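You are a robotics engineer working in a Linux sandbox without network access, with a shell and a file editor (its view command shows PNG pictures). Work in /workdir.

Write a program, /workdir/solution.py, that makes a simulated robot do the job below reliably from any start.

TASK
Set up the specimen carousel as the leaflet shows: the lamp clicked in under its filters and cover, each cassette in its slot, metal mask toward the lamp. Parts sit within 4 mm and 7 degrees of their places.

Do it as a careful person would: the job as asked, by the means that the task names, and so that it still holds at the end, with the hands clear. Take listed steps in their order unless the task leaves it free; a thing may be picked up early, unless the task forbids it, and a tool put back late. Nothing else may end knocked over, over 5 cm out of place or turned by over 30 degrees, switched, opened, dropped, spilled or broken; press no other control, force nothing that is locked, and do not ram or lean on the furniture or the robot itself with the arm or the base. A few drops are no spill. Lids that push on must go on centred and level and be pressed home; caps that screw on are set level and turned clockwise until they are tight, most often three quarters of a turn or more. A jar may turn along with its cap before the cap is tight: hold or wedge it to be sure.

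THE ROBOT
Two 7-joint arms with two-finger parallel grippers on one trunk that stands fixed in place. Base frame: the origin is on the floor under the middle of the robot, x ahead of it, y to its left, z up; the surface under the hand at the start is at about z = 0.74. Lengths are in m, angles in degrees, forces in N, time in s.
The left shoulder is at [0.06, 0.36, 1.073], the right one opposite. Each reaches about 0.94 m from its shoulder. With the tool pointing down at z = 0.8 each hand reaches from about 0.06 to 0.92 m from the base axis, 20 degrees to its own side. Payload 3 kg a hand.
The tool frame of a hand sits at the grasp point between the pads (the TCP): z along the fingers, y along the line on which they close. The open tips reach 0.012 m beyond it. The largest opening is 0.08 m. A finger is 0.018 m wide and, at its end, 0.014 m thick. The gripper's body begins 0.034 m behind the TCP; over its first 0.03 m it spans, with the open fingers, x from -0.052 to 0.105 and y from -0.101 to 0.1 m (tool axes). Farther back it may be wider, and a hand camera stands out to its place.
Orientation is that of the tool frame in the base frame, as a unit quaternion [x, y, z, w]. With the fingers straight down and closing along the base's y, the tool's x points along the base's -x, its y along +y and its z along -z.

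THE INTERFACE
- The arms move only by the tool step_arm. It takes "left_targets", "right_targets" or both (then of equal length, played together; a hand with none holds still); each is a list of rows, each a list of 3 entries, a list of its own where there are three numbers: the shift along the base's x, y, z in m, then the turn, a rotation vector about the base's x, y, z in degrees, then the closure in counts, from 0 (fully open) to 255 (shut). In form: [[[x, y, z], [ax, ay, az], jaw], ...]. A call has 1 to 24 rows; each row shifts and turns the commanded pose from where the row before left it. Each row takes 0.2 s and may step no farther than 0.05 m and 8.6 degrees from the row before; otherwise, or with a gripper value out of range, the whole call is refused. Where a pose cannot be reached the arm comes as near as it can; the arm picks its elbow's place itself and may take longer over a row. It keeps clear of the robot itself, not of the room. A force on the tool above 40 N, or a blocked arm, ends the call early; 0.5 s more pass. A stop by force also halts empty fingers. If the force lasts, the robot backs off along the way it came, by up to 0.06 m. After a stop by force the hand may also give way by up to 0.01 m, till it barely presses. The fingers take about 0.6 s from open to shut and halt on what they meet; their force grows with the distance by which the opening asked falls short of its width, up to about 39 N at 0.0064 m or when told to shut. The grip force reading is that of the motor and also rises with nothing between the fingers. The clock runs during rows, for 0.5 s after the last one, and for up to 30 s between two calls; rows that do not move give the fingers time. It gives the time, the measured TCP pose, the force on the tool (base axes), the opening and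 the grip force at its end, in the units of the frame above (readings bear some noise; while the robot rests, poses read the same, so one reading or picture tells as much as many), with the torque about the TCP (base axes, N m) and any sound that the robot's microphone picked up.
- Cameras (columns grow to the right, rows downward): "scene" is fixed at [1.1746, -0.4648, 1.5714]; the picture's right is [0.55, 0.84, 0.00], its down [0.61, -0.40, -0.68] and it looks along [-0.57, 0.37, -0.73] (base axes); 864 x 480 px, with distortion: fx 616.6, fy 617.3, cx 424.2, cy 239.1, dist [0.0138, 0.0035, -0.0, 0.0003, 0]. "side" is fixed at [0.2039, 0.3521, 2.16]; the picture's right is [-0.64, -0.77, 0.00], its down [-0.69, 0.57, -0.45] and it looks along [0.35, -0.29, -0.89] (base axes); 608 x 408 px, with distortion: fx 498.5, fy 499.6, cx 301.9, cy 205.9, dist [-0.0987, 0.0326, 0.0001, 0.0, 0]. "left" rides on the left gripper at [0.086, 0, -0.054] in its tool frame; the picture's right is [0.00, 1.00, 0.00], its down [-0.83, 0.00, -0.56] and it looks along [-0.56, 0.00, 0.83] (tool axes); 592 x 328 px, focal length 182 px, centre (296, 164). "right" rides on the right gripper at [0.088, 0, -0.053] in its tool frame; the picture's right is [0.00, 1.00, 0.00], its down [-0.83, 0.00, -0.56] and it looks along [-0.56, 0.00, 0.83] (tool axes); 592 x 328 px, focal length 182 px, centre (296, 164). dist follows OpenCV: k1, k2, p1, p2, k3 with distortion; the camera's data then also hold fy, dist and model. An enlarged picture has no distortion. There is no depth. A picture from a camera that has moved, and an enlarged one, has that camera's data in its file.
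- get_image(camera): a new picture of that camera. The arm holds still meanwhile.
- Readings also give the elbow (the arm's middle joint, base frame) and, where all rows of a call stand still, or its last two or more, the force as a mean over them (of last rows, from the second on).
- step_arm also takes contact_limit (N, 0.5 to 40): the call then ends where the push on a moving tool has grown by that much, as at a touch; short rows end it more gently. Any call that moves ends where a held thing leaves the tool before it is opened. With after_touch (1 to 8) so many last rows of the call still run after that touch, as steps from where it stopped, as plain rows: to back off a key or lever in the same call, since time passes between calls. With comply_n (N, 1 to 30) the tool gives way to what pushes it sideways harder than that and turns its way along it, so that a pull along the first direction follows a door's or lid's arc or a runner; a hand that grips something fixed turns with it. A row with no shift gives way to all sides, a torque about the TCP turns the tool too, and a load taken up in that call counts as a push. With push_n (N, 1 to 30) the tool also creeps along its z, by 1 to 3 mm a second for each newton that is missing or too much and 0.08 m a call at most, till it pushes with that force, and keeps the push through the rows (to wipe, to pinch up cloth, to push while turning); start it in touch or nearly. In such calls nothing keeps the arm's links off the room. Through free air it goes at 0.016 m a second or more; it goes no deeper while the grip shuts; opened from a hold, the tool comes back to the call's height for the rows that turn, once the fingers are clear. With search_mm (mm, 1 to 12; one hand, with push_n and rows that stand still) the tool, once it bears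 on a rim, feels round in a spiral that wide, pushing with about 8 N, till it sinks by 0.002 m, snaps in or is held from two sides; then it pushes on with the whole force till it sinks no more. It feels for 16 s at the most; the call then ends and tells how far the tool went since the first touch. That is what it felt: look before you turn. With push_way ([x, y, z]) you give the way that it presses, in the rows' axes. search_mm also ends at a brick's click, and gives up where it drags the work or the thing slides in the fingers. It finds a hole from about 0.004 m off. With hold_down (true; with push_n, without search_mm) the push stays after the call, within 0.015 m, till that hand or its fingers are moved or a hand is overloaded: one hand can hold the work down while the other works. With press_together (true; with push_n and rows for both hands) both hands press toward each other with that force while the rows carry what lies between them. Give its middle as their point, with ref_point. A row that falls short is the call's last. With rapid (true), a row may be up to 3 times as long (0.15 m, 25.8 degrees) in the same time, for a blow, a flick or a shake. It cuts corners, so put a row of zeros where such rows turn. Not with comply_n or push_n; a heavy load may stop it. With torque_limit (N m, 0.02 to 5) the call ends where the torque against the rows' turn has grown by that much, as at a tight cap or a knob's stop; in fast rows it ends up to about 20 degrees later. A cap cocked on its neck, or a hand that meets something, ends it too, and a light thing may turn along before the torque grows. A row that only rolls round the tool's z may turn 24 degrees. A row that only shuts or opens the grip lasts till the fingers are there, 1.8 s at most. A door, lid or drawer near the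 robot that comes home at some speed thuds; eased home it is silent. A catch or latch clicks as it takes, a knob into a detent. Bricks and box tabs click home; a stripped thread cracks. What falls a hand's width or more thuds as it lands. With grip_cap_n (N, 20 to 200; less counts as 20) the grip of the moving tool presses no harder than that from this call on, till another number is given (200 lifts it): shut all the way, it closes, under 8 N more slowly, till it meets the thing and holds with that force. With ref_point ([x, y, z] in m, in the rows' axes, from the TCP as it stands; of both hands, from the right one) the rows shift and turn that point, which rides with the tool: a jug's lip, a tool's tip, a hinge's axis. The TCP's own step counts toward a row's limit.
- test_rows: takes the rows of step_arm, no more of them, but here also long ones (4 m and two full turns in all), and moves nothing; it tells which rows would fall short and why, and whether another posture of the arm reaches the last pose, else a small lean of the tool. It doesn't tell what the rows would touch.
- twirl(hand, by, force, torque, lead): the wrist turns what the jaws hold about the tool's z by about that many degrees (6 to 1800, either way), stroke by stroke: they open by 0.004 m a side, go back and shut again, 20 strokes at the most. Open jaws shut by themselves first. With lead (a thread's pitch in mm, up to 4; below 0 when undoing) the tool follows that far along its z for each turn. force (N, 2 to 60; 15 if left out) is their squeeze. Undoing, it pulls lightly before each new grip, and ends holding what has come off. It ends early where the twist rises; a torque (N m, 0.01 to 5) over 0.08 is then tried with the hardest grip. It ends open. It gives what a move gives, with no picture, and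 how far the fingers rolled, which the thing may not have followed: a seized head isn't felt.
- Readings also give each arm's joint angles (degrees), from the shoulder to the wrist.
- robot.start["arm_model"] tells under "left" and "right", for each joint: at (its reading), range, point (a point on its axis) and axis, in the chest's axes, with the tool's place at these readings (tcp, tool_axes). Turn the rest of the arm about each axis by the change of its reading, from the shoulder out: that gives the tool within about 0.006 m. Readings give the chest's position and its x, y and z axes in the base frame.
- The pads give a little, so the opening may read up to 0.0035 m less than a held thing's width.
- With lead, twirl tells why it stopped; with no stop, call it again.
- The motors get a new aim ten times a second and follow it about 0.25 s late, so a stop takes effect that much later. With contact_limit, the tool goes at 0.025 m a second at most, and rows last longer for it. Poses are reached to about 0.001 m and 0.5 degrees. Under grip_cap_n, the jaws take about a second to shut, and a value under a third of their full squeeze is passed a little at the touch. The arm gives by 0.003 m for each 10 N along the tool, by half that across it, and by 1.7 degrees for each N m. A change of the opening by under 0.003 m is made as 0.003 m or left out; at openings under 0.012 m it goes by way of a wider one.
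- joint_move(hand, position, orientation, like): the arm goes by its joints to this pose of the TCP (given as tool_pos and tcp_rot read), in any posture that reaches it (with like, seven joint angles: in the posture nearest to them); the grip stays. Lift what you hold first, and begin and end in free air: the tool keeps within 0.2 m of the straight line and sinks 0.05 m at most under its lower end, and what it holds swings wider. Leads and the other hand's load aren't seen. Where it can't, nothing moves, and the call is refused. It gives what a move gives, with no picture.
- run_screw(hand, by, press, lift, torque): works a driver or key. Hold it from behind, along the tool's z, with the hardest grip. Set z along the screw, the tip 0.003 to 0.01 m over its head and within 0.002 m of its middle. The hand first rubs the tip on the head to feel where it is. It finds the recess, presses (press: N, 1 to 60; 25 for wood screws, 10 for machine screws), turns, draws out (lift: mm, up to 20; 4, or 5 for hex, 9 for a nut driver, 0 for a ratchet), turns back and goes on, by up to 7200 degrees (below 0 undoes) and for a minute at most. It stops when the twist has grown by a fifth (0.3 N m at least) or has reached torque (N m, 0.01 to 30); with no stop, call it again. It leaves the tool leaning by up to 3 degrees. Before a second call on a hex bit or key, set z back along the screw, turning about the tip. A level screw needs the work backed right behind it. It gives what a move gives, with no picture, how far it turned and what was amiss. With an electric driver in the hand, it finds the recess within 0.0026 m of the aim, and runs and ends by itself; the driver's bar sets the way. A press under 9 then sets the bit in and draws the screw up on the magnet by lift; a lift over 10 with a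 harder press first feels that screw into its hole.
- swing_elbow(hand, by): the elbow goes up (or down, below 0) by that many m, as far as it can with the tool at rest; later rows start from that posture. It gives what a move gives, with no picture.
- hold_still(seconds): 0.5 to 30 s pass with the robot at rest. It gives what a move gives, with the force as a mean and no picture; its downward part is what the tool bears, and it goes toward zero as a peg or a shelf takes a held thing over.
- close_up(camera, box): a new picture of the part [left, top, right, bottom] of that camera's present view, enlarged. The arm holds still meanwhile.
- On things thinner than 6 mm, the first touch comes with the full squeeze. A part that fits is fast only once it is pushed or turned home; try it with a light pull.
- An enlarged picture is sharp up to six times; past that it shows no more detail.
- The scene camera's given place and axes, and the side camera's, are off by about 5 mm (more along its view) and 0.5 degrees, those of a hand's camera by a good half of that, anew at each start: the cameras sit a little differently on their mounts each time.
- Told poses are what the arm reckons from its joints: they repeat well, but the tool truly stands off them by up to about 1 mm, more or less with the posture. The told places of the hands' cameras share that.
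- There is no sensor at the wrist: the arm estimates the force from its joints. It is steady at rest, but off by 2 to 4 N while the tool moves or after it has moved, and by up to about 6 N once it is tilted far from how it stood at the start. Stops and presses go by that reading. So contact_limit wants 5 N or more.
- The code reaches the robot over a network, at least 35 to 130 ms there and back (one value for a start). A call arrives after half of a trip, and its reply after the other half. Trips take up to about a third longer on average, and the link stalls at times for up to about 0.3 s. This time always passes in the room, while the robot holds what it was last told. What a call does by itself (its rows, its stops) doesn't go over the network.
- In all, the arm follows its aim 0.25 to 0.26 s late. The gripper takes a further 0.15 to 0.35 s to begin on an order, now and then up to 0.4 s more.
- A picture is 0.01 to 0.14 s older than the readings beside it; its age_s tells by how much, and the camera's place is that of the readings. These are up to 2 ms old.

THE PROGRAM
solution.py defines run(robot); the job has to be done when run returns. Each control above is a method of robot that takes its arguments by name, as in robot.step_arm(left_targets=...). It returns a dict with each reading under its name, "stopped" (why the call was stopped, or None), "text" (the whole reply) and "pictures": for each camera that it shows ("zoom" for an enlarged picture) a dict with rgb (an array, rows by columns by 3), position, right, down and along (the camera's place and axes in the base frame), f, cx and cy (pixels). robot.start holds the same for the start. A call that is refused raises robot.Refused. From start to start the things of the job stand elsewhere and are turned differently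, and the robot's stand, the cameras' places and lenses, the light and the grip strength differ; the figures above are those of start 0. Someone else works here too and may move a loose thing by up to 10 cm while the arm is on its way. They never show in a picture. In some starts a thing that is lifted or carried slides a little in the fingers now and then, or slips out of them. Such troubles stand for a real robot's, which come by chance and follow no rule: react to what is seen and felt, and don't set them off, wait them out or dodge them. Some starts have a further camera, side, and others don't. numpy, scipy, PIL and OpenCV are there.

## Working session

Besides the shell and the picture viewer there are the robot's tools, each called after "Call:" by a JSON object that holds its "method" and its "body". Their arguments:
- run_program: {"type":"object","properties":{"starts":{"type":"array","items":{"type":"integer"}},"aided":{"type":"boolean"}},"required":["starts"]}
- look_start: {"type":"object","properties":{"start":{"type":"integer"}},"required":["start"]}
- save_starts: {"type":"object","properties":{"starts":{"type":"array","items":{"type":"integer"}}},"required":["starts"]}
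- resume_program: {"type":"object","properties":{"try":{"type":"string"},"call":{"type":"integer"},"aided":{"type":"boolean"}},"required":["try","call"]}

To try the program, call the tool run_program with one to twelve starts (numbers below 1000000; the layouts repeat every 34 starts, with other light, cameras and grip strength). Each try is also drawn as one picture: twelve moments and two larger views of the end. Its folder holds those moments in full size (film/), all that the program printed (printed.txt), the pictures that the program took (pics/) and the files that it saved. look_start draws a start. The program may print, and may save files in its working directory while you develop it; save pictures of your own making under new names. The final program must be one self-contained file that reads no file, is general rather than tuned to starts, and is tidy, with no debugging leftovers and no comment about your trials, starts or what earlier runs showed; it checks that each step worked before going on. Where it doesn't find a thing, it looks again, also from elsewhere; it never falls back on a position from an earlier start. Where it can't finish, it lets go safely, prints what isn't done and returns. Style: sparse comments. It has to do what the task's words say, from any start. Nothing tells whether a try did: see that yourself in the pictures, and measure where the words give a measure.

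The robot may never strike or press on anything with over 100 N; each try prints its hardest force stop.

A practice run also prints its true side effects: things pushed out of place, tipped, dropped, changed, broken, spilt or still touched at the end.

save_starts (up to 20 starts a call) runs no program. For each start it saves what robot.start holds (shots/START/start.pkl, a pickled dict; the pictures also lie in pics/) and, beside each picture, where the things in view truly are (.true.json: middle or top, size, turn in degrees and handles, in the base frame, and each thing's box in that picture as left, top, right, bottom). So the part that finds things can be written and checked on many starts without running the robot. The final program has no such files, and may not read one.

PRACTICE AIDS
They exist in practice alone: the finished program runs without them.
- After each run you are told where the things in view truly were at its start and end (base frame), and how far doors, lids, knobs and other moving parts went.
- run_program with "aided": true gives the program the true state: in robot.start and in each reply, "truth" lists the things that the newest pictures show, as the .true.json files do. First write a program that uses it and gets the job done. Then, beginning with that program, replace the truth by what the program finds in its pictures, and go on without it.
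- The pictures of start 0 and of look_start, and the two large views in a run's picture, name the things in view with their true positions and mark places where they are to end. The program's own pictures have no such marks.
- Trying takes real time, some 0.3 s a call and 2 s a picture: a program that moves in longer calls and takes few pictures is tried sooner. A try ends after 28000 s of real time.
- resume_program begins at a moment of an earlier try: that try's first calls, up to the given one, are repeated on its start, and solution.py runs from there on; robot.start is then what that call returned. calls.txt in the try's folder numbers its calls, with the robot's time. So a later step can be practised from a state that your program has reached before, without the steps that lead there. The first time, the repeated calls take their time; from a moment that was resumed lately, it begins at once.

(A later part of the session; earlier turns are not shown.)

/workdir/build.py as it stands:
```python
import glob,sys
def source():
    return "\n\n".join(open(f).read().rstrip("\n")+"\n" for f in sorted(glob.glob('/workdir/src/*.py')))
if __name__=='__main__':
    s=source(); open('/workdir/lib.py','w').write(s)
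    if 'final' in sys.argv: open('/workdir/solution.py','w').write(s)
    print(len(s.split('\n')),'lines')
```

```bash
cd /workdir && sed -n 1,470p src/g_job.py
```

```text
# ---------------------------------------------------------------- the job

# the leaflet: the cassettes counterclockwise from the red pointer, and the order in which they go in
RING = ("black", "red", "green", "yellow", "purple", "orange", "blue", "pink", "teal")
ORDER = ("green", "red", "black", "orange", "purple", "yellow", "teal", "pink", "blue")
TRIES = 8


def blanket(height):
    return box((300, 1400), 1200, (0, height / MM))


class Job:
    def __init__(self, robot):
        self.arms = left, right = [Arm(robot, name) for name in ("left", "right")]
        left.other, right.other = right, left
        self.carousel = Part("carousel", carousel_shape())
        self.leaflet = Part("leaflet", leaflet_shape())
        self.rack = Part("rack", rack_shape())
        self.tower = [Part("lamp", lamp_shape(), pose(44 * MM * Z), 14, push=20),
                      Part("narrow filter", filter_shape("amber", 16.4, 95), pose(42 * MM * Z), 16),
                      Part("wide filter", filter_shape("sky", 25.5, 113), pose(34 * MM * Z), 9),
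                      Part("cover", cover_shape(), pose(139 * MM * Z), 8)]
        self.cassettes = [Part(colour + " cassette", cassette_shape(colour),
                               SLOTS[RING.index(colour)] @ pose(34 * MM * Z) @ turn(Z, 180), 16) for colour in ORDER]
        self.parts = self.tower + self.cassettes
        self.things = [self.carousel, self.leaflet, self.rack] + self.parts
        self.cloth, self.ground = join(), np.zeros((2, *GRID.shape[:2]))
        self.surveys = 0

    # ------------------------------------------------------------ getting about

    def loose(self, *but):
        held = [arm.held for arm in self.arms]
        return [part for part in self.parts if part.pose is not None and not part.seated and part not in [*held, *but]]

    def known(self, *but):
        return [thing for thing in self.things if thing.sure and thing not in but]

    def obstacles(self, *but):
        but = [arm.held for arm in self.arms] + list(but)
        return join(TABLE_TOP, *[thing.boxes for thing in self.things if thing not in but])

    def airspace(self):
        """What a hand keeps clear of on its way; it stays high until the tall things are found."""
        tall = self.carousel.sure and self.leaflet.pose is not None
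        return join(self.obstacles(), blanket(TABLE + (0.04 if self.surveys and tall else 0.14 if tall else 0.28)))

    def go(self, arm, q):
        """Brings the arm to a posture, with the other arm out of the way unless that holds something."""
        if not arm.other.held:
            self.park(arm.other)
        if not self.travel(arm, q):
            arm.shift(Z * np.clip(TABLE + 0.4 - arm.tool[2, 3], 0, 0.05))
            if not self.travel(arm, q):
                raise Trouble(f"no clear way for the {arm.name} arm")

    def travel(self, arm, q):
        if np.abs(q - arm.q).max() < 0.01:
            return True
        for count in (12, 50):
            route = arm.route(q, join(self.airspace(), arm.other.boxes()), count)
            if route is not None:
                for posture in route:
                    arm.swing_to(posture)
                return True
        return False

    def park(self, arm):
        rest = np.r_[arm.rest[:6], np.clip(arm.q[6], -1.2, 1.2)]
        if np.abs(rest - arm.q).max() > 0.1 and not self.travel(arm, rest):
            arm.shift(0.05 * Z)
            self.travel(arm, rest)

    def withdraw(self):
        """After a mishap: opens the empty hands and draws them back from whatever they are near."""
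        for arm in self.arms:
            try:
                if arm.shut and not arm.held:
                    arm.release()
                if clearance(arm.boxes(), join(self.airspace(), arm.other.boxes()))[0] < 0.015:
                    arm.line(raised(arm.tool, 0.05) if arm.held else backed(arm.tool, 0.05), touch=15)
            except Trouble as trouble:
                print(trouble)

    # ------------------------------------------------------------ looking

    def in_the_way(self, arm):
        return join(arm.tool @ hand_boxes(arm.opening), arm.other.boxes(rigid=hand_boxes(arm.other.opening)))

    def look(self, arm, *points):
        return arm.camera.shoot(np.vstack(points), self.in_the_way(arm))

    def face(self, arm, point, towards, tilt, distance, lift=20):
        """Brings the camera to look at a point from above; whether that could be done."""
        along = heading(towards) * np.sin(np.radians(tilt)) - Z * np.cos(np.radians(tilt))
        axes = aligned(along, -heading(towards)) @ turn(Y, lift)[:3, :3]
        tool = pose(point - distance * along - axes @ arm.camera.mount[:3, 3], axes)
        postures, cost = follow(arm, [tool[None]], hand_boxes(arm.opening), self.airspace(), 0.015)
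        try:
            if np.isfinite(cost[0]):
                self.go(arm, postures[0, 0])
        except Trouble as trouble:
            print(trouble)
            return False
        return np.isfinite(cost[0])

    def ring(self, arm, centre, distance=0.46):
        """Pictures of the table from four sides; from other sides each time."""
        turned = (37 * self.surveys + 45) % 90 - 45
        centre = np.r_[min(centre[0], 0.68), centre[1], TABLE + 0.01]
        return [arm.camera.panorama(self.in_the_way(arm)) for towards in (80, 0, -90, -180)
                if self.face(arm, centre, (towards + turned) * arm.side, 24, distance)]

    def rings(self):
        return [view for arm in self.arms if not arm.held for view in self.ring(arm, (0.63, 0.23 * arm.side))]

    def set_carousel(self, at):
        self.carousel.place(pose(np.r_[at[:2, 3], TABLE]) @ turn(Z, azimuth(at[:3, 0])))
        for part in self.parts:
            if part.seated:
                part.place(self.carousel.pose @ part.seat)

    def calibrate(self, views):
        """Finds how the cameras truly sit on the hands, from near views of the carousel."""
        views = list(views)
        for arm in self.arms[::-1]:
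            for towards, tilt in ((-150, 30), (-45, 40), (60, 30)):
                if self.face(arm, self.carousel.middle, towards * arm.side, tilt, 0.25):
                    views.append(self.look(arm, self.carousel.middle + CUBE * (0.08, 0.08, 0.01)))
        self.set_carousel(Fit(self.carousel.shape, self.carousel.pose, views, join(), UPRIGHT,
                              reaches=(7, 5, 4, 3, 2, 1.2, 0.8), cameras=[arm.camera for arm in self.arms]).pose)

    def begin(self):
        for arm in self.arms:
            arm.shift(Z * max(0, TABLE + 0.34 - arm.tool[2, 3]))
        views = []
        for self.surveys in range(3):
            views += self.rings()
            for arm in self.arms:
                arm.camera.balance([view for view in views if view.camera is arm.camera])
            self.seek([self.carousel, self.leaflet], views, rough)
            if self.carousel.sure and self.leaflet.sure:
                break
        self.surveys = 0
        if self.carousel.sure:
            self.calibrate(views)
            if self.leaflet.sure:
                self.leaflet.place(Fit(self.leaflet.shape, self.leaflet.pose, views, join(), UPRIGHT).pose)
            self.seek([self.leaflet], views)
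            self.take_stock(views)

    def seek(self, things, views, least=possible):
        """Searches the views for those of the things whose place isn't known; the clearest are settled first."""
        for count, good in ((8000, certain), (24000, certain), (24000, likely), (8000, least)):
            for thing in things:
                if thing is self.rack:
                    self.seek_rack(views, count)
                elif not thing.sure and (good is not possible or thing in self.parts):
                    fit = self.likeliest(thing, views, count, good is possible)
                    if fit and good(fit):
                        (self.set_carousel if thing is self.carousel else thing.place)(fit.pose)

    def likeliest(self, thing, views, count, last_resort):
        """The best fit of a thing. As a last resort false leads are left out, and piles are searched closely."""
        best, ghosts = None, thing.ghosts if last_resort else ()
        piles = [around(other.middle, reach) for other in self.loose(thing) for reach in (0.04, 0.06)
                 if last_resort and other in self.cassettes and not other.stands and other.middle[2] > TABLE + 0.017]
        for shape in thing.shape.guises:
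            hints, areas = join([] if thing.pose is None else thing.pose), [AREA]
            if thing in self.cassettes and shape.upright and self.rack.sure:
                hints = join(hints, self.rack.pose @ RACK_STANDS)
            if thing in self.cassettes and not shape.upright:
                areas += piles
            if not best or best.merit < 0.2:
                finder = Finder(shape, views, self.known())
                fits = [finder.anywhere(area, count, ghosts, hints) for area in areas]
                best = max(filter(None, [best] + fits), key=lambda fit: fit.merit, default=None)
        return best

    def seek_rack(self, views, count):
        """The rack is the blue tray among the cassettes."""
        middles = [part.middle for part in self.loose() if part in self.cassettes]
        if middles and not self.rack.sure:
            middle = np.median(middles, 0) if self.rack.pose is None else self.rack.middle
            fit = Finder(self.rack.shape, views, self.known()).anywhere(around(middle, 0.2), count)
            if fit and fit.quality > 0.25:
                self.rack.place(fit.pose)

    def recheck(self, thing, views):
        """Follows a thing that may have shifted, if the views show it."""
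        fit = Finder(thing.looks, views, self.known(thing)).near(thing.pose)
        if not borne_out(fit):
            thing.sure = thing.sure and fit.count <= 120 * len(views) ** 0.5
        elif len(views) > 1 or thing.off(fit.pose, 2 * MM if thing is self.rack else 3 * MM, 4):
            thing.place(fit.pose)

    def take_stock(self, views):
        colours = table_colours(views)
        self.ground = np.where(np.isnan(colours), self.ground, colours)
        self.cloth = cloth_boxes(self.ground[0])
        for thing in self.loose() + [self.rack]:
            if thing.sure:
                self.recheck(thing, views)
        held = [arm.held for arm in self.arms]
        order = [self.carousel] + self.cassettes[:-1] + self.tower + self.cassettes[-1:] + [self.rack]
        self.seek([thing for thing in order if thing not in held], views)
        self.surveys += 1

    def look_for(self, thing):
        """Looks round where a thing was last, then over the whole table."""
        free = [arm for arm in self.arms if not arm.held]
        for arm in self.arms:
            if arm.held:
                self.park(arm)
        if thing.last_seen is not None:
            arm = max(free, key=lambda arm: arm.side * thing.last_seen[1])
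            self.take_stock(self.ring(arm, thing.last_seen, 0.38))
        if not thing.sure:
            self.take_stock(self.rings())
        if not thing.sure:
            raise Trouble(f"the {thing.name} wasn't found")

    def sight(self, part, views):
        """Measures a part where it lies."""
        finder = Finder(part.looks, views, self.known(part))
        fit = finder.along(finder.near(part.pose), NEARBY)
        if not borne_out(fit) or fit.latest < 0.4 * fit.quality:
            part.sure = False
            part.ghosts.append(part.pose)
            raise Trouble(f"the {part.name} isn't where it was")
        part.place(fit.pose)

    def sight_load(self, arm, *views):
        """Measures how the hand holds its part, from its own view or the given ones; whether that could be done."""
        part = arm.held
        views = views or [self.look(arm, apply(part.pose, part.shape.corners))]
        fit = Finder(part.shape, views, self.known(part)).in_hand(arm.tool @ arm.taken, arm.tool)
        seen = fit.quality > (0.08 if part is self.tower[-1] else 0.2)  # the fingers hide most of the cover
        if seen:
            part.place(pose(fit.slips.get(views[0], 0 * Z)) @ fit.pose)
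            arm.grip = inverse(arm.tool) @ part.pose
            if len(views) > 1 or part.off(arm.tool @ arm.taken, 3 * MM, 3):
                arm.taken = arm.grip
        return seen

    def confirm_load(self, arm, *views):
        if not self.sight_load(arm, *views):
            arm.check(arm.pause())
            arm.held.sure = False
            raise Trouble(f"the {arm.held.name} can't be made out in the {arm.name} hand")

    def sight_carousel(self, arm, view):
        """The carousel's pose as this view has it."""
        known = self.known(self.carousel, *[part for part in self.parts if part.seated])
        finder = Finder(self.carousel.shape, [view], self.known(self.carousel))
        fit = finder.best([self.carousel.pose], LEVEL)
        if fit.quality < (0.3 if self.carousel.off(fit.pose, 2.5 * MM, 1.5) else 0.18):
            wide = arm.camera.panorama(self.in_the_way(arm))
            fit = Finder(self.carousel.shape, [wide], known).anywhere(around(self.carousel.middle, 0.22))
            self.carousel.sure = False
            if fit and likely(fit):
                self.set_carousel(fit.pose)
            raise Trouble("the carousel isn't where it was")
        self.set_carousel(fit.pose)
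        return fit.pose

    # ------------------------------------------------------------ picking up

    def seating_grips(self, arm, part):
        found = part.shape.grips[part.shape.grips["seats"]]
        found["cost"] += seat_tracks(arm, part, found["tool"], self.carousel.pose @ part.seat, self.obstacles(part))[2]
        return found

    def laying_grips(self, part):
        found = part.shape.grips
        found = found[angle((part.shape.laid[:, None] @ found["tool"])[..., :3, 2], -Z).min(0) < 35]
        return found[found["cost"] < found["cost"].min() + 1.2]

    def plan_pick(self, part, ends, fixed, margin=5 * MM):
        """The best way to pick a part up, so that it gets into one of the arms' end grips:
        the cost, the arm, the grip, the room beside each finger and the postures; or None."""
        found, rooms = approachable(part, fixed, self.cloth)
        too_far = np.all([arm.chain.beyond(part.pose @ found["tool"]) for arm in self.arms], 0)
        best = np.argsort(found["cost"] - 10 * found["seats"] + 100 * too_far)[:250]
        found, rooms = found[best], rooms[best]
        plans = []
        for arm in self.arms if len(found) else ():
            own, others = ends[arm], ends[arm.other]
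            others = others[np.argsort(others["cost"])[:12]]
            same = np.abs(found["tool"][:, None] - own["tool"]).max((2, 3)) < 1e-6
            direct = np.where(same, own["cost"], np.inf).min(1)
            passed = HANDOVER + (crowding(found["tool"], others["tool"], found["width"].max()) + others["cost"]).min(1)
            cost = found["cost"] + np.minimum(DETOUR, np.minimum(direct, passed))
            tools = part.pose @ found["tool"]
            some = np.argsort(cost + 100 * arm.chain.beyond(tools))[:80]
            postures, strain = follow(arm, [tools[some], backed(tools[some])], join(), fixed, margin)
            cost = cost[some] + strain + travel(arm, postures[:, -1])
            cost += 5 * (arm.side * part.middle[1] < 0 and self.may_snag(part))  # the other hand may have to get past
            k = cost.argmin()
            plans.append((cost[k], arm, found[some[k]], rooms[some[k]], postures[k]))
        return min((plan for plan in plans if np.isfinite(plan[0])), key=lambda plan: plan[0], default=None)

    def plan_nudge(self, part, ends, fixed, limit):
        """The best push that brings the cost of a pick under a limit: the arm, its track and the part's; or None."""
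        def far_out(thing):
            return max(0.8, min(size((thing.middle - arm.chain.points[1])[:2]) for arm in self.arms))

        plan = None
        for kind, point, way, length, lays in nudges(part, fixed):
            pushed = Part(part.name, part.shape).place(lays[-1])
            tracks = [(*pushing_track(arm, part, point, way, length, fixed, self.cloth), arm) for arm in self.arms]
            cost, tools, posture, arm = min(tracks, key=lambda track: track[0])
            cost = NUDGE + cost / 2 + 10 * length + 3 * self.by_cloth(pushed.boxes, 0)
            cost += 400 * max(0, far_out(pushed) - far_out(part))
            cost += sum(setback for tried, setback in part.pushes if tried == kind)
            pick = cost < limit and self.plan_pick(pushed, ends, fixed)
            if pick and pick[0] + cost < limit:
                limit, plan = pick[0] + cost, (kind, arm, posture, tools, lays)
        return plan

    def blocker(self, part, ends, waiting):
        """A loose part that lies on this one or keeps the hands from it; or None."""
        others = [other for other in self.loose(part, *waiting) if not other.stuck]
        on_top = [other for other in others if covers(other, part)]
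        if on_top:
            return max(on_top, key=lambda other: other.middle[2])
        plan = self.plan_pick(part, ends, self.obstacles(part))
        if plan and plan[0] < 7:
            return None
        free = self.plan_pick(part, ends, self.obstacles(part, *others))
        if not free or plan and plan[0] < free[0] + 4:
            return None
        tool = part.pose @ free[2]["tool"]
        hand = join(tool, backed(tool, 0.03), backed(tool))[:, None] @ hand_boxes(free[2]["width"] + 2 * free[3])
        return min(others, key=lambda other: clearance(hand, other.boxes).min())

    def examine(self, arm, part, doubted):
        """Measures a part and its neighbours from near by; gives the view, unless all had to be looked for anew."""
        wide = self.look(arm, part.middle + CUBE * (0.11, 0.11, 0.01))
        views = [self.look(arm, apply(part.pose, part.shape.corners), part.middle + CUBE * 0.03)]
        self.sight(part, views)
        neighbours = [other for other in self.loose(part) + [self.rack] if other.sure
                      and size((other.middle - part.middle)[:2]) < 0.06 + other.shape.radius]
        for other in neighbours:
            self.recheck(other, [wide])
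        if all(other.sure or other in doubted for other in neighbours):
            return views
        doubted += neighbours
        self.take_stock(self.ring(arm, part.middle, 0.38))
        return []

    def nudge(self, part, ends, waiting, limit, doubted):
        """Pushes a lying cassette to where the fingers get at it better, or puts aside what hinders that;
        whether there was a way."""
        if part not in self.cassettes or abs(part.pose[2, 0]) < 0.6 or len(part.pushes) >= 6:
            return False
        others = self.loose(part, *waiting)
        for fixed in (self.obstacles(part), self.obstacles(part, *others))[:1 + bool(others)]:
            plan = self.plan_nudge(part, ends, fixed, limit)
            if plan:
                break
        else:
            return False
        (kind, arm, posture, tools, lays), before = plan, part.pose
        swept = join(join(tools, raised(tools, 0.04))[:, None] @ hand_boxes(0), lays[5:, None] @ part.shape.boxes)
        hindrance = min(others, key=lambda other: clearance(swept[None], other.boxes)[0], default=None)
        if len(fixed) < len(self.obstacles(part)) and clearance(swept[None], hindrance.boxes)[0] < 0:
            self.move(hindrance, waiting + [part])
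            return True
        self.go(arm, posture)
        if self.examine(arm, part, doubted) and not part.off(before, 4 * MM, 6):
            part.pushes.append((kind, 1.5))
            rack = self.rack.pose
            self.push(arm, part.pose @ inverse(before) @ tools)
            part.place(lays[-1])
            part.sure, part.misses, part.ghosts = False, [], []
            self.look_for(part)
            if rack is not None and self.rack.off(rack, 8 * MM, 4):
                part.pushes[-1] = kind, np.inf
        return True

    def push(self, arm, tools):
        start, end = tools[0], pose((tools[-1] - tools[0])[:3, 3] * (1, 1, 0))
        arm.set_jaws(0)
        arm.line(raised(start, 0.025), touch=10, must=True)
        if arm.line(start, step=0.004, touch=6)["stopped"]:
            arm.shift(0.7 * MM * Z)
        if (arm.tool - start)[2, 3] < 3 * MM:
            arm.line(end @ arm.tool, step=0.005, touch=8)
            arm.shift(-3 * MM * unit(end[:3, 3]), touch=8)
        arm.shift(0.06 * Z)
        arm.set_jaws(0.04)

    def pick(self, part, ends, waiting):
        """Picks a part up, having put aside what is in the way."""
        views, doubted, pushable = [], [], True
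        for _ in range(20):
            blocker = self.blocker(part, ends, waiting)
            if blocker:
                self.move(blocker, waiting + [part])
                views = []
                continue
            plan = self.plan_pick(part, ends, self.obstacles(part))
            if pushable and (not plan or views and plan[2]["cost"] > AWKWARD):
                pushable = self.nudge(part, ends, waiting, plan[0] if plan else np.inf, doubted)
                if pushable:
                    views = []
                    continue
            plan = plan or self.plan_pick(part, ends, self.obstacles(part), -2 * MM)
            if not plan:
                part.sure = False
                raise Trouble(f"no hand gets at the {part.name}")
            _, arm, grip, room, postures = plan
            gap, tilt = apart(backed(part.pose @ grip["tool"]), arm.tool)
            arm.set_jaws(grip["width"] + 2 * room)
            if views and views[-1].camera is arm.camera and gap < 0.03 and tilt < 20:
                break
            self.go(arm, postures[-1])
            views = self.examine(arm, part, doubted)
        else:
            raise Trouble(f"the {part.name} doesn't come free")
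        self.close_on(arm, part, grip, views)
        self.lift_out(arm)

    def close_on(self, arm, part, grip, views):
        if differ(backed(part.pose @ grip["tool"]), arm.tool, 4 * MM, 3):
            arm.line(backed(part.pose @ grip["tool"]))
        arm.line(backed(part.pose @ grip["tool"], 0.03), touch=10, must=True)
        before = part.pose
        self.sight(part, views[-1:] + [self.look(arm, apply(part.pose, part.shape.corners))])
        if part.off(before, 6 * MM, 8):
            raise Trouble(f"the {part.name} has shifted")
        tool = part.pose @ grip["tool"]
        arm.line(backed(tool, 0.024))
        if arm.line(tool, step=0.004, touch=7)["stopped"]:
            arm.line(backed(arm.tool, 0.7 * MM))
        if (tool - arm.tool)[:3, 3] @ tool[:3, 2] > grip["spare"] + 0.5 * MM or not arm.grasp(grip["width"]):
            part.misses.append(tool)
            part.sure = len(part.misses) % 3 > 0
            raise Trouble(f"the fingers missed the {part.name}")
        if arm.opening > grip["width"] + 1.5 * MM and self.by_cloth(part.boxes, 0.03):
            part.misses.append(tool)
            part.sure = False
            raise Trouble(f"the fingers have cloth along with the {part.name}")
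        arm.hold(part)

    def lift_out(self, arm):
        part, lay, risky = arm.held, arm.held.pose, self.may_snag(arm.held)
        if self.between_holders(part):
            self.ease_out(arm)
        elif not part.stands:
            rise, slide = way_out(arm, join(self.obstacles(), self.cloth))
            if slide.any():
                arm.shift(rise, step=0.005)
                arm.shift(slide, step=0.005, touch=10)
        arm.shift(0.025 * (part.pose[:3, 2] if part.stands else Z), step=0.006)
        arm.shift(0.045 * Z, step=0.015)
        if risky:
            self.untangle(arm, lay)
        self.sight_load(arm)

    def between_holders(self, part):
        """Whether a cassette lies flat between two of the rack's holders, whose gap is a little less than its width."""
        if part not in self.cassettes or self.rack.pose is None:
            return False
        local = inverse(self.rack.pose) @ part.pose
        x, _, z = apply(local, np.outer([0.02, 0.098], Z)).T
        return (np.abs(np.abs(x) - 37.5 * MM).max() < 4 * MM and z.min() < 0.019 and abs(local[2, 1]) < 0.15
                and abs(apply(local, part.shape.middle)[1]) < 0.135)
```

```bash
cd /workdir && sed -n 470,910p src/g_job.py
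```

```text
                and abs(apply(local, part.shape.middle)[1]) < 0.135)

    def ease_out(self, arm):
        """Lifts a cassette a little, and gives it up if the rack comes along."""
        part, before = arm.held, arm.tool
        arm.shift(0.015 * Z, step=0.004)
        view = self.look(arm, part.middle + CUBE * (0.07, 0.07, 0))
        finder = Finder(self.rack.shape, [view], self.known(self.rack))
        lifted, left = (finder.best([raised(self.rack.pose, height)], NEARBY).quality for height in (0.013, 0))
        if lifted > left:
            arm.line(before, step=0.004, touch=8)
            arm.release()
            part.stuck = True
            raise Trouble(f"the {part.name} is wedged in the rack")

    def by_cloth(self, boxes, gap):
        return clearance(raised(boxes, 0.015)[None], self.cloth, gap + 0.04)[0] < gap

    def may_snag(self, part):
        return self.by_cloth(part.boxes, 0.1 if part.snags else 0.012)

    def trails_cloth(self, arm):
        """Whether the other hand, looking from the side, sees cloth hang from the held part."""
        corners = apply(arm.held.pose, arm.held.shape.corners)
        below = np.r_[corners[:, :2].mean(0), corners[:, 2].min() - 0.02]
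        towards = azimuth(below - (0.45, -0.15 * arm.side, 0))
        if not any(self.face(arm.other, below, towards + by, 75, distance, 34)
                   for distance in (0.45, 0.6) for by in (0, 25, -25)):
            return False
        view = self.look(arm.other, below + CUBE * (0.1, 0.1, 0.05))
        across = below + np.arange(-0.08, 0.08, MM)[:, None] * view.pose[:3, 0]
        return (cloth_at(view, across + np.array([[[0.008]], [[-0.008]]]) * Z).sum(1) > 6).all()

    def slide(self, arm, grip):
        """Measures how far the held part has slid along its axis between the fingertips, since it had that grip."""
        self.sight_load(arm)
        return abs(np.diff(apply(inverse(join(grip, arm.grip)), [9 * MM * Z])[:, 0, 2])[0])

    def untangle(self, arm, lay):
        """Cloth can catch on a part that lay in it. It is taken off over its own place, the caught end down.
        A part that begins to slide out of the fingers is laid back, to be gripped anew."""
        part, before, grip = arm.held, arm.tool, arm.grip
        arm.shift(0.11 * Z)
        if not self.trails_cloth(arm):
            return
        heap = np.average(self.cloth[:, :3, 3], 0, self.cloth[:, 1, 1])
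        near, far = sorted([0 * Z, part.shape.height * Z], key=lambda end: size(apply(lay, end) - heap))
        end, way = apply(part.pose, near), unit(part.pose[:3, :3] @ (near - far))
        part.snags.append(np.r_[(apply(lay, near) + 0.045 * unit(heap - apply(lay, near)))[:2], TABLE + 0.08])
        tools = pose(part.snags[0]) @ turn(unit(np.cross(Z, way)), np.arange(45, -1, -15)) @ pose(-end) @ arm.tool
        _, cost = follow(arm, [tools, raised(tools, 0.15)], join(), self.obstacles(), MM)
        low = tools[np.isfinite(cost).argmax()] if np.isfinite(cost).any() else before
        for other in self.loose():
            other.sure = other.sure and not self.by_cloth(other.boxes, 0.12)
        for stray in (0.08, 0.08, 0.08, 0.12, 0.12, 0.12):
            if not self.strip(arm, low, near, stray):
                arm.line(low)
                arm.shake(0.22 * Z)
            arm.line(raised(low, 0.11))
            if not self.trails_cloth(arm):
                return
            if self.slide(arm, grip) > 5 * MM:
                break
        arm.line(raised(before, 0.03))
        arm.shift(-0.1 * Z, step=0.005, touch=6)
        arm.release()
        part.sure, part.stuck = False, len(part.snags) > 2
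        raise Trouble(f"the {part.name} is caught in the cloth")

    def strip(self, arm, low, end, stray):
        """The other hand holds the cloth that hangs from an end of the held part, while that is drawn out of it;
        whether there was a way."""
        helper, plan = arm.other, stripping_track(arm, low, end, stray, self.airspace())
        if not plan:
            return False
        (hang, pull, tool, posture), grip = plan, arm.grip
        arm.line(hang)
        helper.set_jaws(FULL_OPENING)
        try:
            self.go(helper, posture)
        except Trouble:
            return False
        helper.line(tool, step=0.015, touch=10)
        helper.set_jaws(0)
        try:
            if arm.shift(pull, step=0.005, touch=13)["stopped"]:
                for force in (16, 17, 19, 21, 23, 25, 27):
                    if not arm.tug(unit(pull), force) or self.slide(arm, grip) > 2.5 * MM:
                        break
        finally:
            self.shed(helper)
        self.park(helper)
        return True

    def shed(self, arm):
        """Lets go of the cloth, shakes off what stays on the fingertips, and draws the hand back."""
        arm.set_jaws(FULL_OPENING)
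        for stroke in (0.06, 0.1):
            tips = apply(arm.tool, np.array([FINGERTIPS * (1, 0.4, 1) + side * 0.047 * Y for side in (-1, 1)]))
            if cloth_at(self.look(arm, *tips), tips).mean(1).max() < 0.15:
                break
            arm.shake(-stroke * arm.tool[:3, 2])
        arm.line(backed(arm.tool, 0.1))

    # ------------------------------------------------------------ passing on and putting down

    def hand_over(self, giver, takes):
        """Passes the held part to the other hand; whether there was a way."""
        plan = meeting(giver, takes, self.airspace())
        if not plan:
            return False
        (grip, gives, gets), part, taker = plan, giver.held, giver.other
        self.go(giver, gives[0])
        taker.set_jaws(grip["width"] + 16 * MM)
        self.go(taker, gets[-1])
        for distance in (BACK, 0.03):
            tool = part.pose @ grip["tool"]
            if distance < BACK:
                taker.line(backed(tool, distance))
            corners = apply(part.pose, part.shape.corners)
            self.confirm_load(giver, self.look(taker, corners), self.look(giver, corners))
            if differ(tool, part.pose @ grip["tool"], 0.012, 12):
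                raise Trouble(f"the {part.name} has shifted in the {giver.name} hand")
        tool = part.pose @ grip["tool"]
        taker.line(backed(tool, 0.016))
        taker.line(tool, step=0.004, touch=7)
        for short in (0, 2 * MM, 3.5 * MM):
            if short:
                taker.line(backed(tool, short))
            if apart(backed(tool, short), taker.tool)[0] < 3 * MM and taker.grasp(grip["width"]):
                break
            taker.set_jaws(grip["width"] + 16 * MM)
        else:
            taker.line(backed(taker.tool))
            part.sure = False
            raise Trouble(f"the {taker.name} hand missed the {part.name}")
        giver.release(6 * MM)
        part.pose = backed(taker.tool, -short) @ inverse(grip["tool"])
        taker.hold(part)
        giver.line(backed(giver.tool), step=0.02)
        corners = apply(part.pose, part.shape.corners)
        self.sight_load(taker, self.look(taker, corners), self.look(giver, corners))
        return True

    def free_spots(self):
        """Bare places on the table, those in both arms' reach first."""
        spots = GRID[11:56:3, 20:-20:3].reshape(-1, 3)
        taken = np.vstack([GRID[self.ground[1] <= 0.5]] + [part.middle for part in self.loose()])
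        spots = spots[size(spots[:, None, :2] - taken[:, :2]).min(1) > 0.075]
        room = clearance(pose(spots)[:, None] @ drum(75, (2, 150)), self.obstacles()[1:], 0.05)
        order = np.argsort(size((spots - (0.42, 0, TABLE)) * (1.3, 1, 0)) - 2 * room)
        return spots[order][room[order] > 0][:60]

    def put_down(self, arm):
        """Puts the held part on a free place; whether there was one."""
        plan = resting_track(arm, self.free_spots(), join(self.obstacles(), self.seats(self.parts)))
        if not plan:
            return False
        (tool, postures), part, grip = plan, arm.held, arm.grip
        self.go(arm, postures[-1])
        if part.sure and self.sight_load(arm) and not differ(grip, arm.grip, 5 * MM, 6):
            arm.line(raised(tool, 0.02))
        if not arm.line(raised(tool, 0.005), step=0.004, touch=6)["stopped"]:
            arm.line(raised(tool, -0.008 if part.shape.is_round else 1.5 * MM), step=0.0012, touch=6)
        arm.release()
        part.place(part.pose)
        arm.line(backed(arm.tool, 0.02), step=0.01)
        arm.shift(0.06 * Z)
        self.sight(part, [self.look(arm, apply(part.pose, part.shape.corners))])
        return True

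    def unload(self, arm):
        """Lowers a load that can't be laid down as it should until it touches, over a free place if there is a way."""
        part = arm.held
        tools = join(pose(self.free_spots()[:10] + 0.02 * Z)[:, None] @ turn(Z, np.arange(0, 360, 90)) @ FROM_ABOVE)
        if len(tools):
            postures, cost = follow(arm, [tools, raised(tools, 0.16)], hand_boxes(0.05), self.obstacles(), 5 * MM)
            cost += travel(arm, postures[:, -1]) + 0.02 * np.arange(len(tools))
            if np.isfinite(cost.min()):
                self.attempt(self.go, arm, postures[cost.argmin(), -1])
        if arm.held:
            arm.shift(Z * (TABLE - arm.tool[2, 3]), step=0.005, touch=6)
            arm.release(0.01)
            part.lose()
            arm.line(backed(arm.tool), touch=15)

    # ------------------------------------------------------------ seating

    def line_up(self, arm, turned):
        """The tool's pose that puts the held part on its seat, from one picture of both."""
        part = arm.held
        place = self.carousel.pose @ part.seat
        view = self.look(arm, apply(part.pose, part.shape.corners), apply(place, CUBE * (0.03, 0.03, 0)),
                         self.carousel.middle + CUBE * (0.04, 0.04, 0))
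        self.confirm_load(arm, view)
        goal = self.sight_carousel(arm, view) @ part.seat @ turned @ inverse(arm.grip)
        if size((goal - arm.tool)[:2, 3]) > 0.02 or apart(goal, arm.tool)[1] > 8:
            raise Trouble(f"the {part.name} has shifted in the hand")
        return goal

    def seat(self, arm):
        """Sets the held part in its place; whether the arm reaches it with this grip."""
        part = arm.held
        (turned,), (postures,), (cost,) = seat_tracks(arm, part, inverse(arm.grip)[None],
                                                      self.carousel.pose @ part.seat, self.obstacles())
        if not np.isfinite(cost) or angle(arm.grip[:3, 2], -Z) > 40:
            return False
        self.go(arm, postures[-1])
        goal = self.line_up(arm, turned)
        hover = (arm.tool - goal)[2, 3]
        arm.line(raised(goal, hover))
        try:
            arm.line(raised(goal, part.mouth + 7 * MM), step=0.005, touch=9)
            for height in (5, 4):
                goal = self.line_up(arm, turned)
                arm.line(raised(goal, part.mouth + height * MM), touch=9)
            self.press_home(arm, goal)
        except Trouble:
            if arm.held:
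                arm.shift(Z * (hover - (arm.tool - goal)[2, 3]), step=0.01)
            raise
        self.leave(arm, turned)
        return True

    def leave(self, arm, turned):
        """Lets go of a part on its seat, and sets it upright again if it comes to lean."""
        part, found = arm.held, arm.held.shape.grips
        grip = found[np.abs(found["tool"] @ arm.grip - np.eye(4)).sum((1, 2)).argmin()]
        for again in (True, True, False):
            place = self.carousel.pose @ part.seat
            goal = place @ turned @ inverse(arm.grip)
            if size((goal - arm.tool)[:2, 3]) > 0.7 * MM and part in self.cassettes:
                arm.line(raised(goal, (arm.tool - goal)[2, 3]), step=0.002, touch=8)
            arm.release()
            arm.line(backed(arm.tool, 0.02), step=0.007)
            arm.shift(0.04 * Z)
            view = self.inspect(arm, part)
            if not (again and self.leans(part)):
                break
            self.close_on(arm, part, grip, [view])
        self.settle(part)

    def leans(self, part):
        place = self.carousel.pose @ part.seat
        return (part in self.cassettes and part.sure and part.off(place, 2.2 * MM, 2.4)
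                and not part.off(place, 5.5 * MM, 7))

    def press_home(self, arm, goal):
        part = arm.held

        def to_go():
            return (arm.tool - goal)[2, 3]

        def press(force):
            return arm.line(raised(goal, -(4 + 0.7 * force) * MM), step=0.002, touch=force)["text"]

        sounds = press(part.push)
        if to_go() > 0.4 * part.mouth:
            part.misses.append(goal)
            if len(part.misses) % 2:
                raise Trouble(f"the {part.name} didn't go in")
            reply = arm.pause(4, push_n=part.push + 3, search_mm=4, push_way=[0, 0, -1])
            arm.check(reply)
            sounds += reply["text"]
        if to_go() > 0.4 * part.mouth:
            part.sure = len(part.misses) % 4 > 0
            raise Trouble(f"the {part.name} didn't go home")
        if part is self.tower[0] and "heard" not in sounds and "heard" not in press(32):
            raise Trouble(f"the {part.name} didn't click in")

    def gauge(self, part, views):
        """Measures how a part stands on its seat."""
        place = self.carousel.pose @ part.seat
        part.place(place)
        finder = Finder(part.looks, views, self.known(part))
        fit = finder.best(place @ turn(Y, np.array([0, -3, 3])), SEATED, place) if part in self.cassettes else None
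        if not fit or fit.quality < 0.33:
            other = finder.near(place)
            fit = fit if fit and fit.quality > other.quality - 0.05 else other
        part.place(fit.pose)
        part.sure = fit.quality > 0.2

    def inspect(self, arm, part):
        """Looks at a part on its seat from near by; gives the view."""
        place = self.carousel.pose @ part.seat
        view = self.look(arm, apply(place, part.shape.corners), self.carousel.middle + CUBE * (0.05, 0.05, 0))
        part.place(place)
        self.sight_carousel(arm, view)
        self.gauge(part, [view])
        return view

    def settle(self, part):
        """Counts a part as seated once it is seen in its place."""
        part.seated = False
        if not part.sure or part.off(self.carousel.pose @ part.seat, 3.8 * MM, 6):
            part.sure = False
            self.look_for(part)
            if part.off(self.carousel.pose @ part.seat, 3.8 * MM, 6):
                raise Trouble(f"the {part.name} doesn't sit right")
        part.place(self.carousel.pose @ part.seat)
        part.seated = True

    def straighten(self, part):
        """Takes a cassette that leans in its slot by the tab, and sets it upright."""
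        plans = []
        for arm in self.arms:
            found = part.shape.grips[part.shape.grips["seats"]]
            turned, postures, cost = seat_tracks(arm, part, found["tool"], self.carousel.pose @ part.seat,
                                                 self.obstacles(part))
            k = (cost + found["cost"]).argmin()
            plans.append((cost[k] + found["cost"][k], arm, found[k], turned[k], postures[k, -1]))
        cost, arm, grip, turned, posture = min(plans, key=lambda plan: plan[0])
        if np.isfinite(cost):
            arm.set_jaws(grip["width"] + 9 * MM)
            self.go(arm, posture)
            part.seated = False
            view = self.inspect(arm, part)
            if not self.leans(part):
                return self.settle(part)
            self.close_on(arm, part, grip, [view])
            self.leave(arm, turned)

    def review(self):
        """Looks the carousel over from above, and sees to the parts that no longer stand as they were left."""
        top, views = self.carousel.middle + 0.1 * Z, []
        for arm, towards in itertools.product(self.arms, (-150, -90, -30, 60)):
            if len(views) < 2 * (1 + self.arms.index(arm)) and self.face(arm, top, towards * arm.side, 18, 0.22):
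                views.append(self.look(arm, top + CUBE * (0.09, 0.09, 0.02),
                                       self.carousel.middle + CUBE * (0.07, 0.07, 0)))
        if not views:
            return
        self.sight_carousel(arm, views[-1])
        doubted = []
        for part in [part for part in self.cassettes + self.tower[-1:] if part.seated]:
            self.gauge(part, views)
            if not part.sure or self.leans(part) or part.off(self.carousel.pose @ part.seat, 3 * MM, 4):
                doubted.append(part)
            part.place(self.carousel.pose @ part.seat)
        for part in doubted:
            part.sure = part in self.cassettes
            self.attempt(self.straighten if part.sure else self.settle, part)

    # ------------------------------------------------------------ the whole

    def move(self, part, waiting=()):
        """Brings a part to its seat, or aside if other parts are waiting for it to be out of their way."""
        if not self.carousel.sure:
            self.look_for(self.carousel)
        laying = self.laying_grips(part)
        ends = {arm: laying if waiting else self.seating_grips(arm, part) for arm in self.arms}
        if not any(arm.held is part for arm in self.arms):
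            if not part.sure:
                self.look_for(part)
            self.pick(part, ends, list(waiting))
        for _ in range(4):
            arm, = [arm for arm in self.arms if arm.held is part]
            if not waiting and self.seat(arm):
                return
            if not waiting and self.hand_over(arm, ends[arm.other]):
                continue
            if self.put_down(arm):
                return
            if not self.hand_over(arm, laying):
                break
        raise Trouble(f"no way on with the {part.name}")

    def let_go(self, keep=None):
        """Puts down what the hands hold."""
        for arm in self.arms:
            if arm.held and not (arm.held is keep and keep.sure):
                arm.layings += 1
                if arm.layings > 2:
                    self.unload(arm)
                else:
                    self.move(arm.held, [self.carousel])

    def seats(self, parts):
        return join(*[self.carousel.pose @ part.seat @ part.shape.boxes for part in parts])

    def make_room(self):
        """Puts aside the parts that would be hard to get at by their turn, when the carousel has filled."""
        for part in self.loose():
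            ahead = [other for other in self.parts[:self.parts.index(part)] if not other.seated]
            if ahead and part.sure and not part.stuck and (part.vetted is None or part.off(part.vetted, 8 * MM, 8)):
                bare, ends = self.obstacles(*self.loose()), dict.fromkeys(self.arms, self.laying_grips(part))
                now, then = [(self.plan_pick(part, ends, fixed) or [30])[0]
                             for fixed in (bare, join(bare, self.seats(ahead)))]
                if then > min(max(now + 1, 4), 9) and (then > now or size(part.middle - self.carousel.middle) < 0.3):
                    self.move(part, [self.carousel])
                else:
                    part.vetted = part.pose

    def attempt(self, step, *arguments):
        try:
            step(*arguments)
        except Trouble as trouble:
            print(trouble)
            self.withdraw()

    def fetch(self, part, tidy):
        self.let_go(keep=part)
        if tidy and not any(arm.held for arm in self.arms):
            self.make_room()
        self.move(part)

    def install(self, part):
        for arm in self.arms:
            arm.chain.shunned.clear()
        for tried in range(TRIES):
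            if not part.seated and not part.stuck:
                self.attempt(self.fetch, part, tried < 3)

    def work(self):
        self.begin()
        for _ in range(3):
            missing = [part for part in self.parts if not part.seated and not part.stuck]
            if self.carousel.pose is None or not missing:
                break
            for part in missing:
                if part not in self.tower or all(other.seated for other in self.tower[:self.tower.index(part)]):
                    self.install(part)
            self.attempt(self.let_go)
            self.attempt(self.review)

    def finish(self):
        self.attempt(self.let_go)
        for arm in self.arms:
            if arm.held:
                self.attempt(self.unload, arm)
            self.attempt(self.park, arm)
        missing = [part.name for part in self.parts if not part.seated]
        print("Not done: " + ", ".join(missing) if missing else "The carousel is set up.")


def run(robot):
    job = Job(robot)
    job.attempt(job.work)
    job.finish()
```

```bash
cd /workdir && python3 build.py && cat > solution.py <<'EOF'
import sys; sys.path.insert(0,'/workdir')
import dev
def run(robot): dev.run(robot,cap=14)
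EOF
nproc; free -g
```

```text
2396 lines
2
               total        used        free      shared  buff/cache   available
Mem:               3           0           3           0           0           3
Swap:              0           0           0
```

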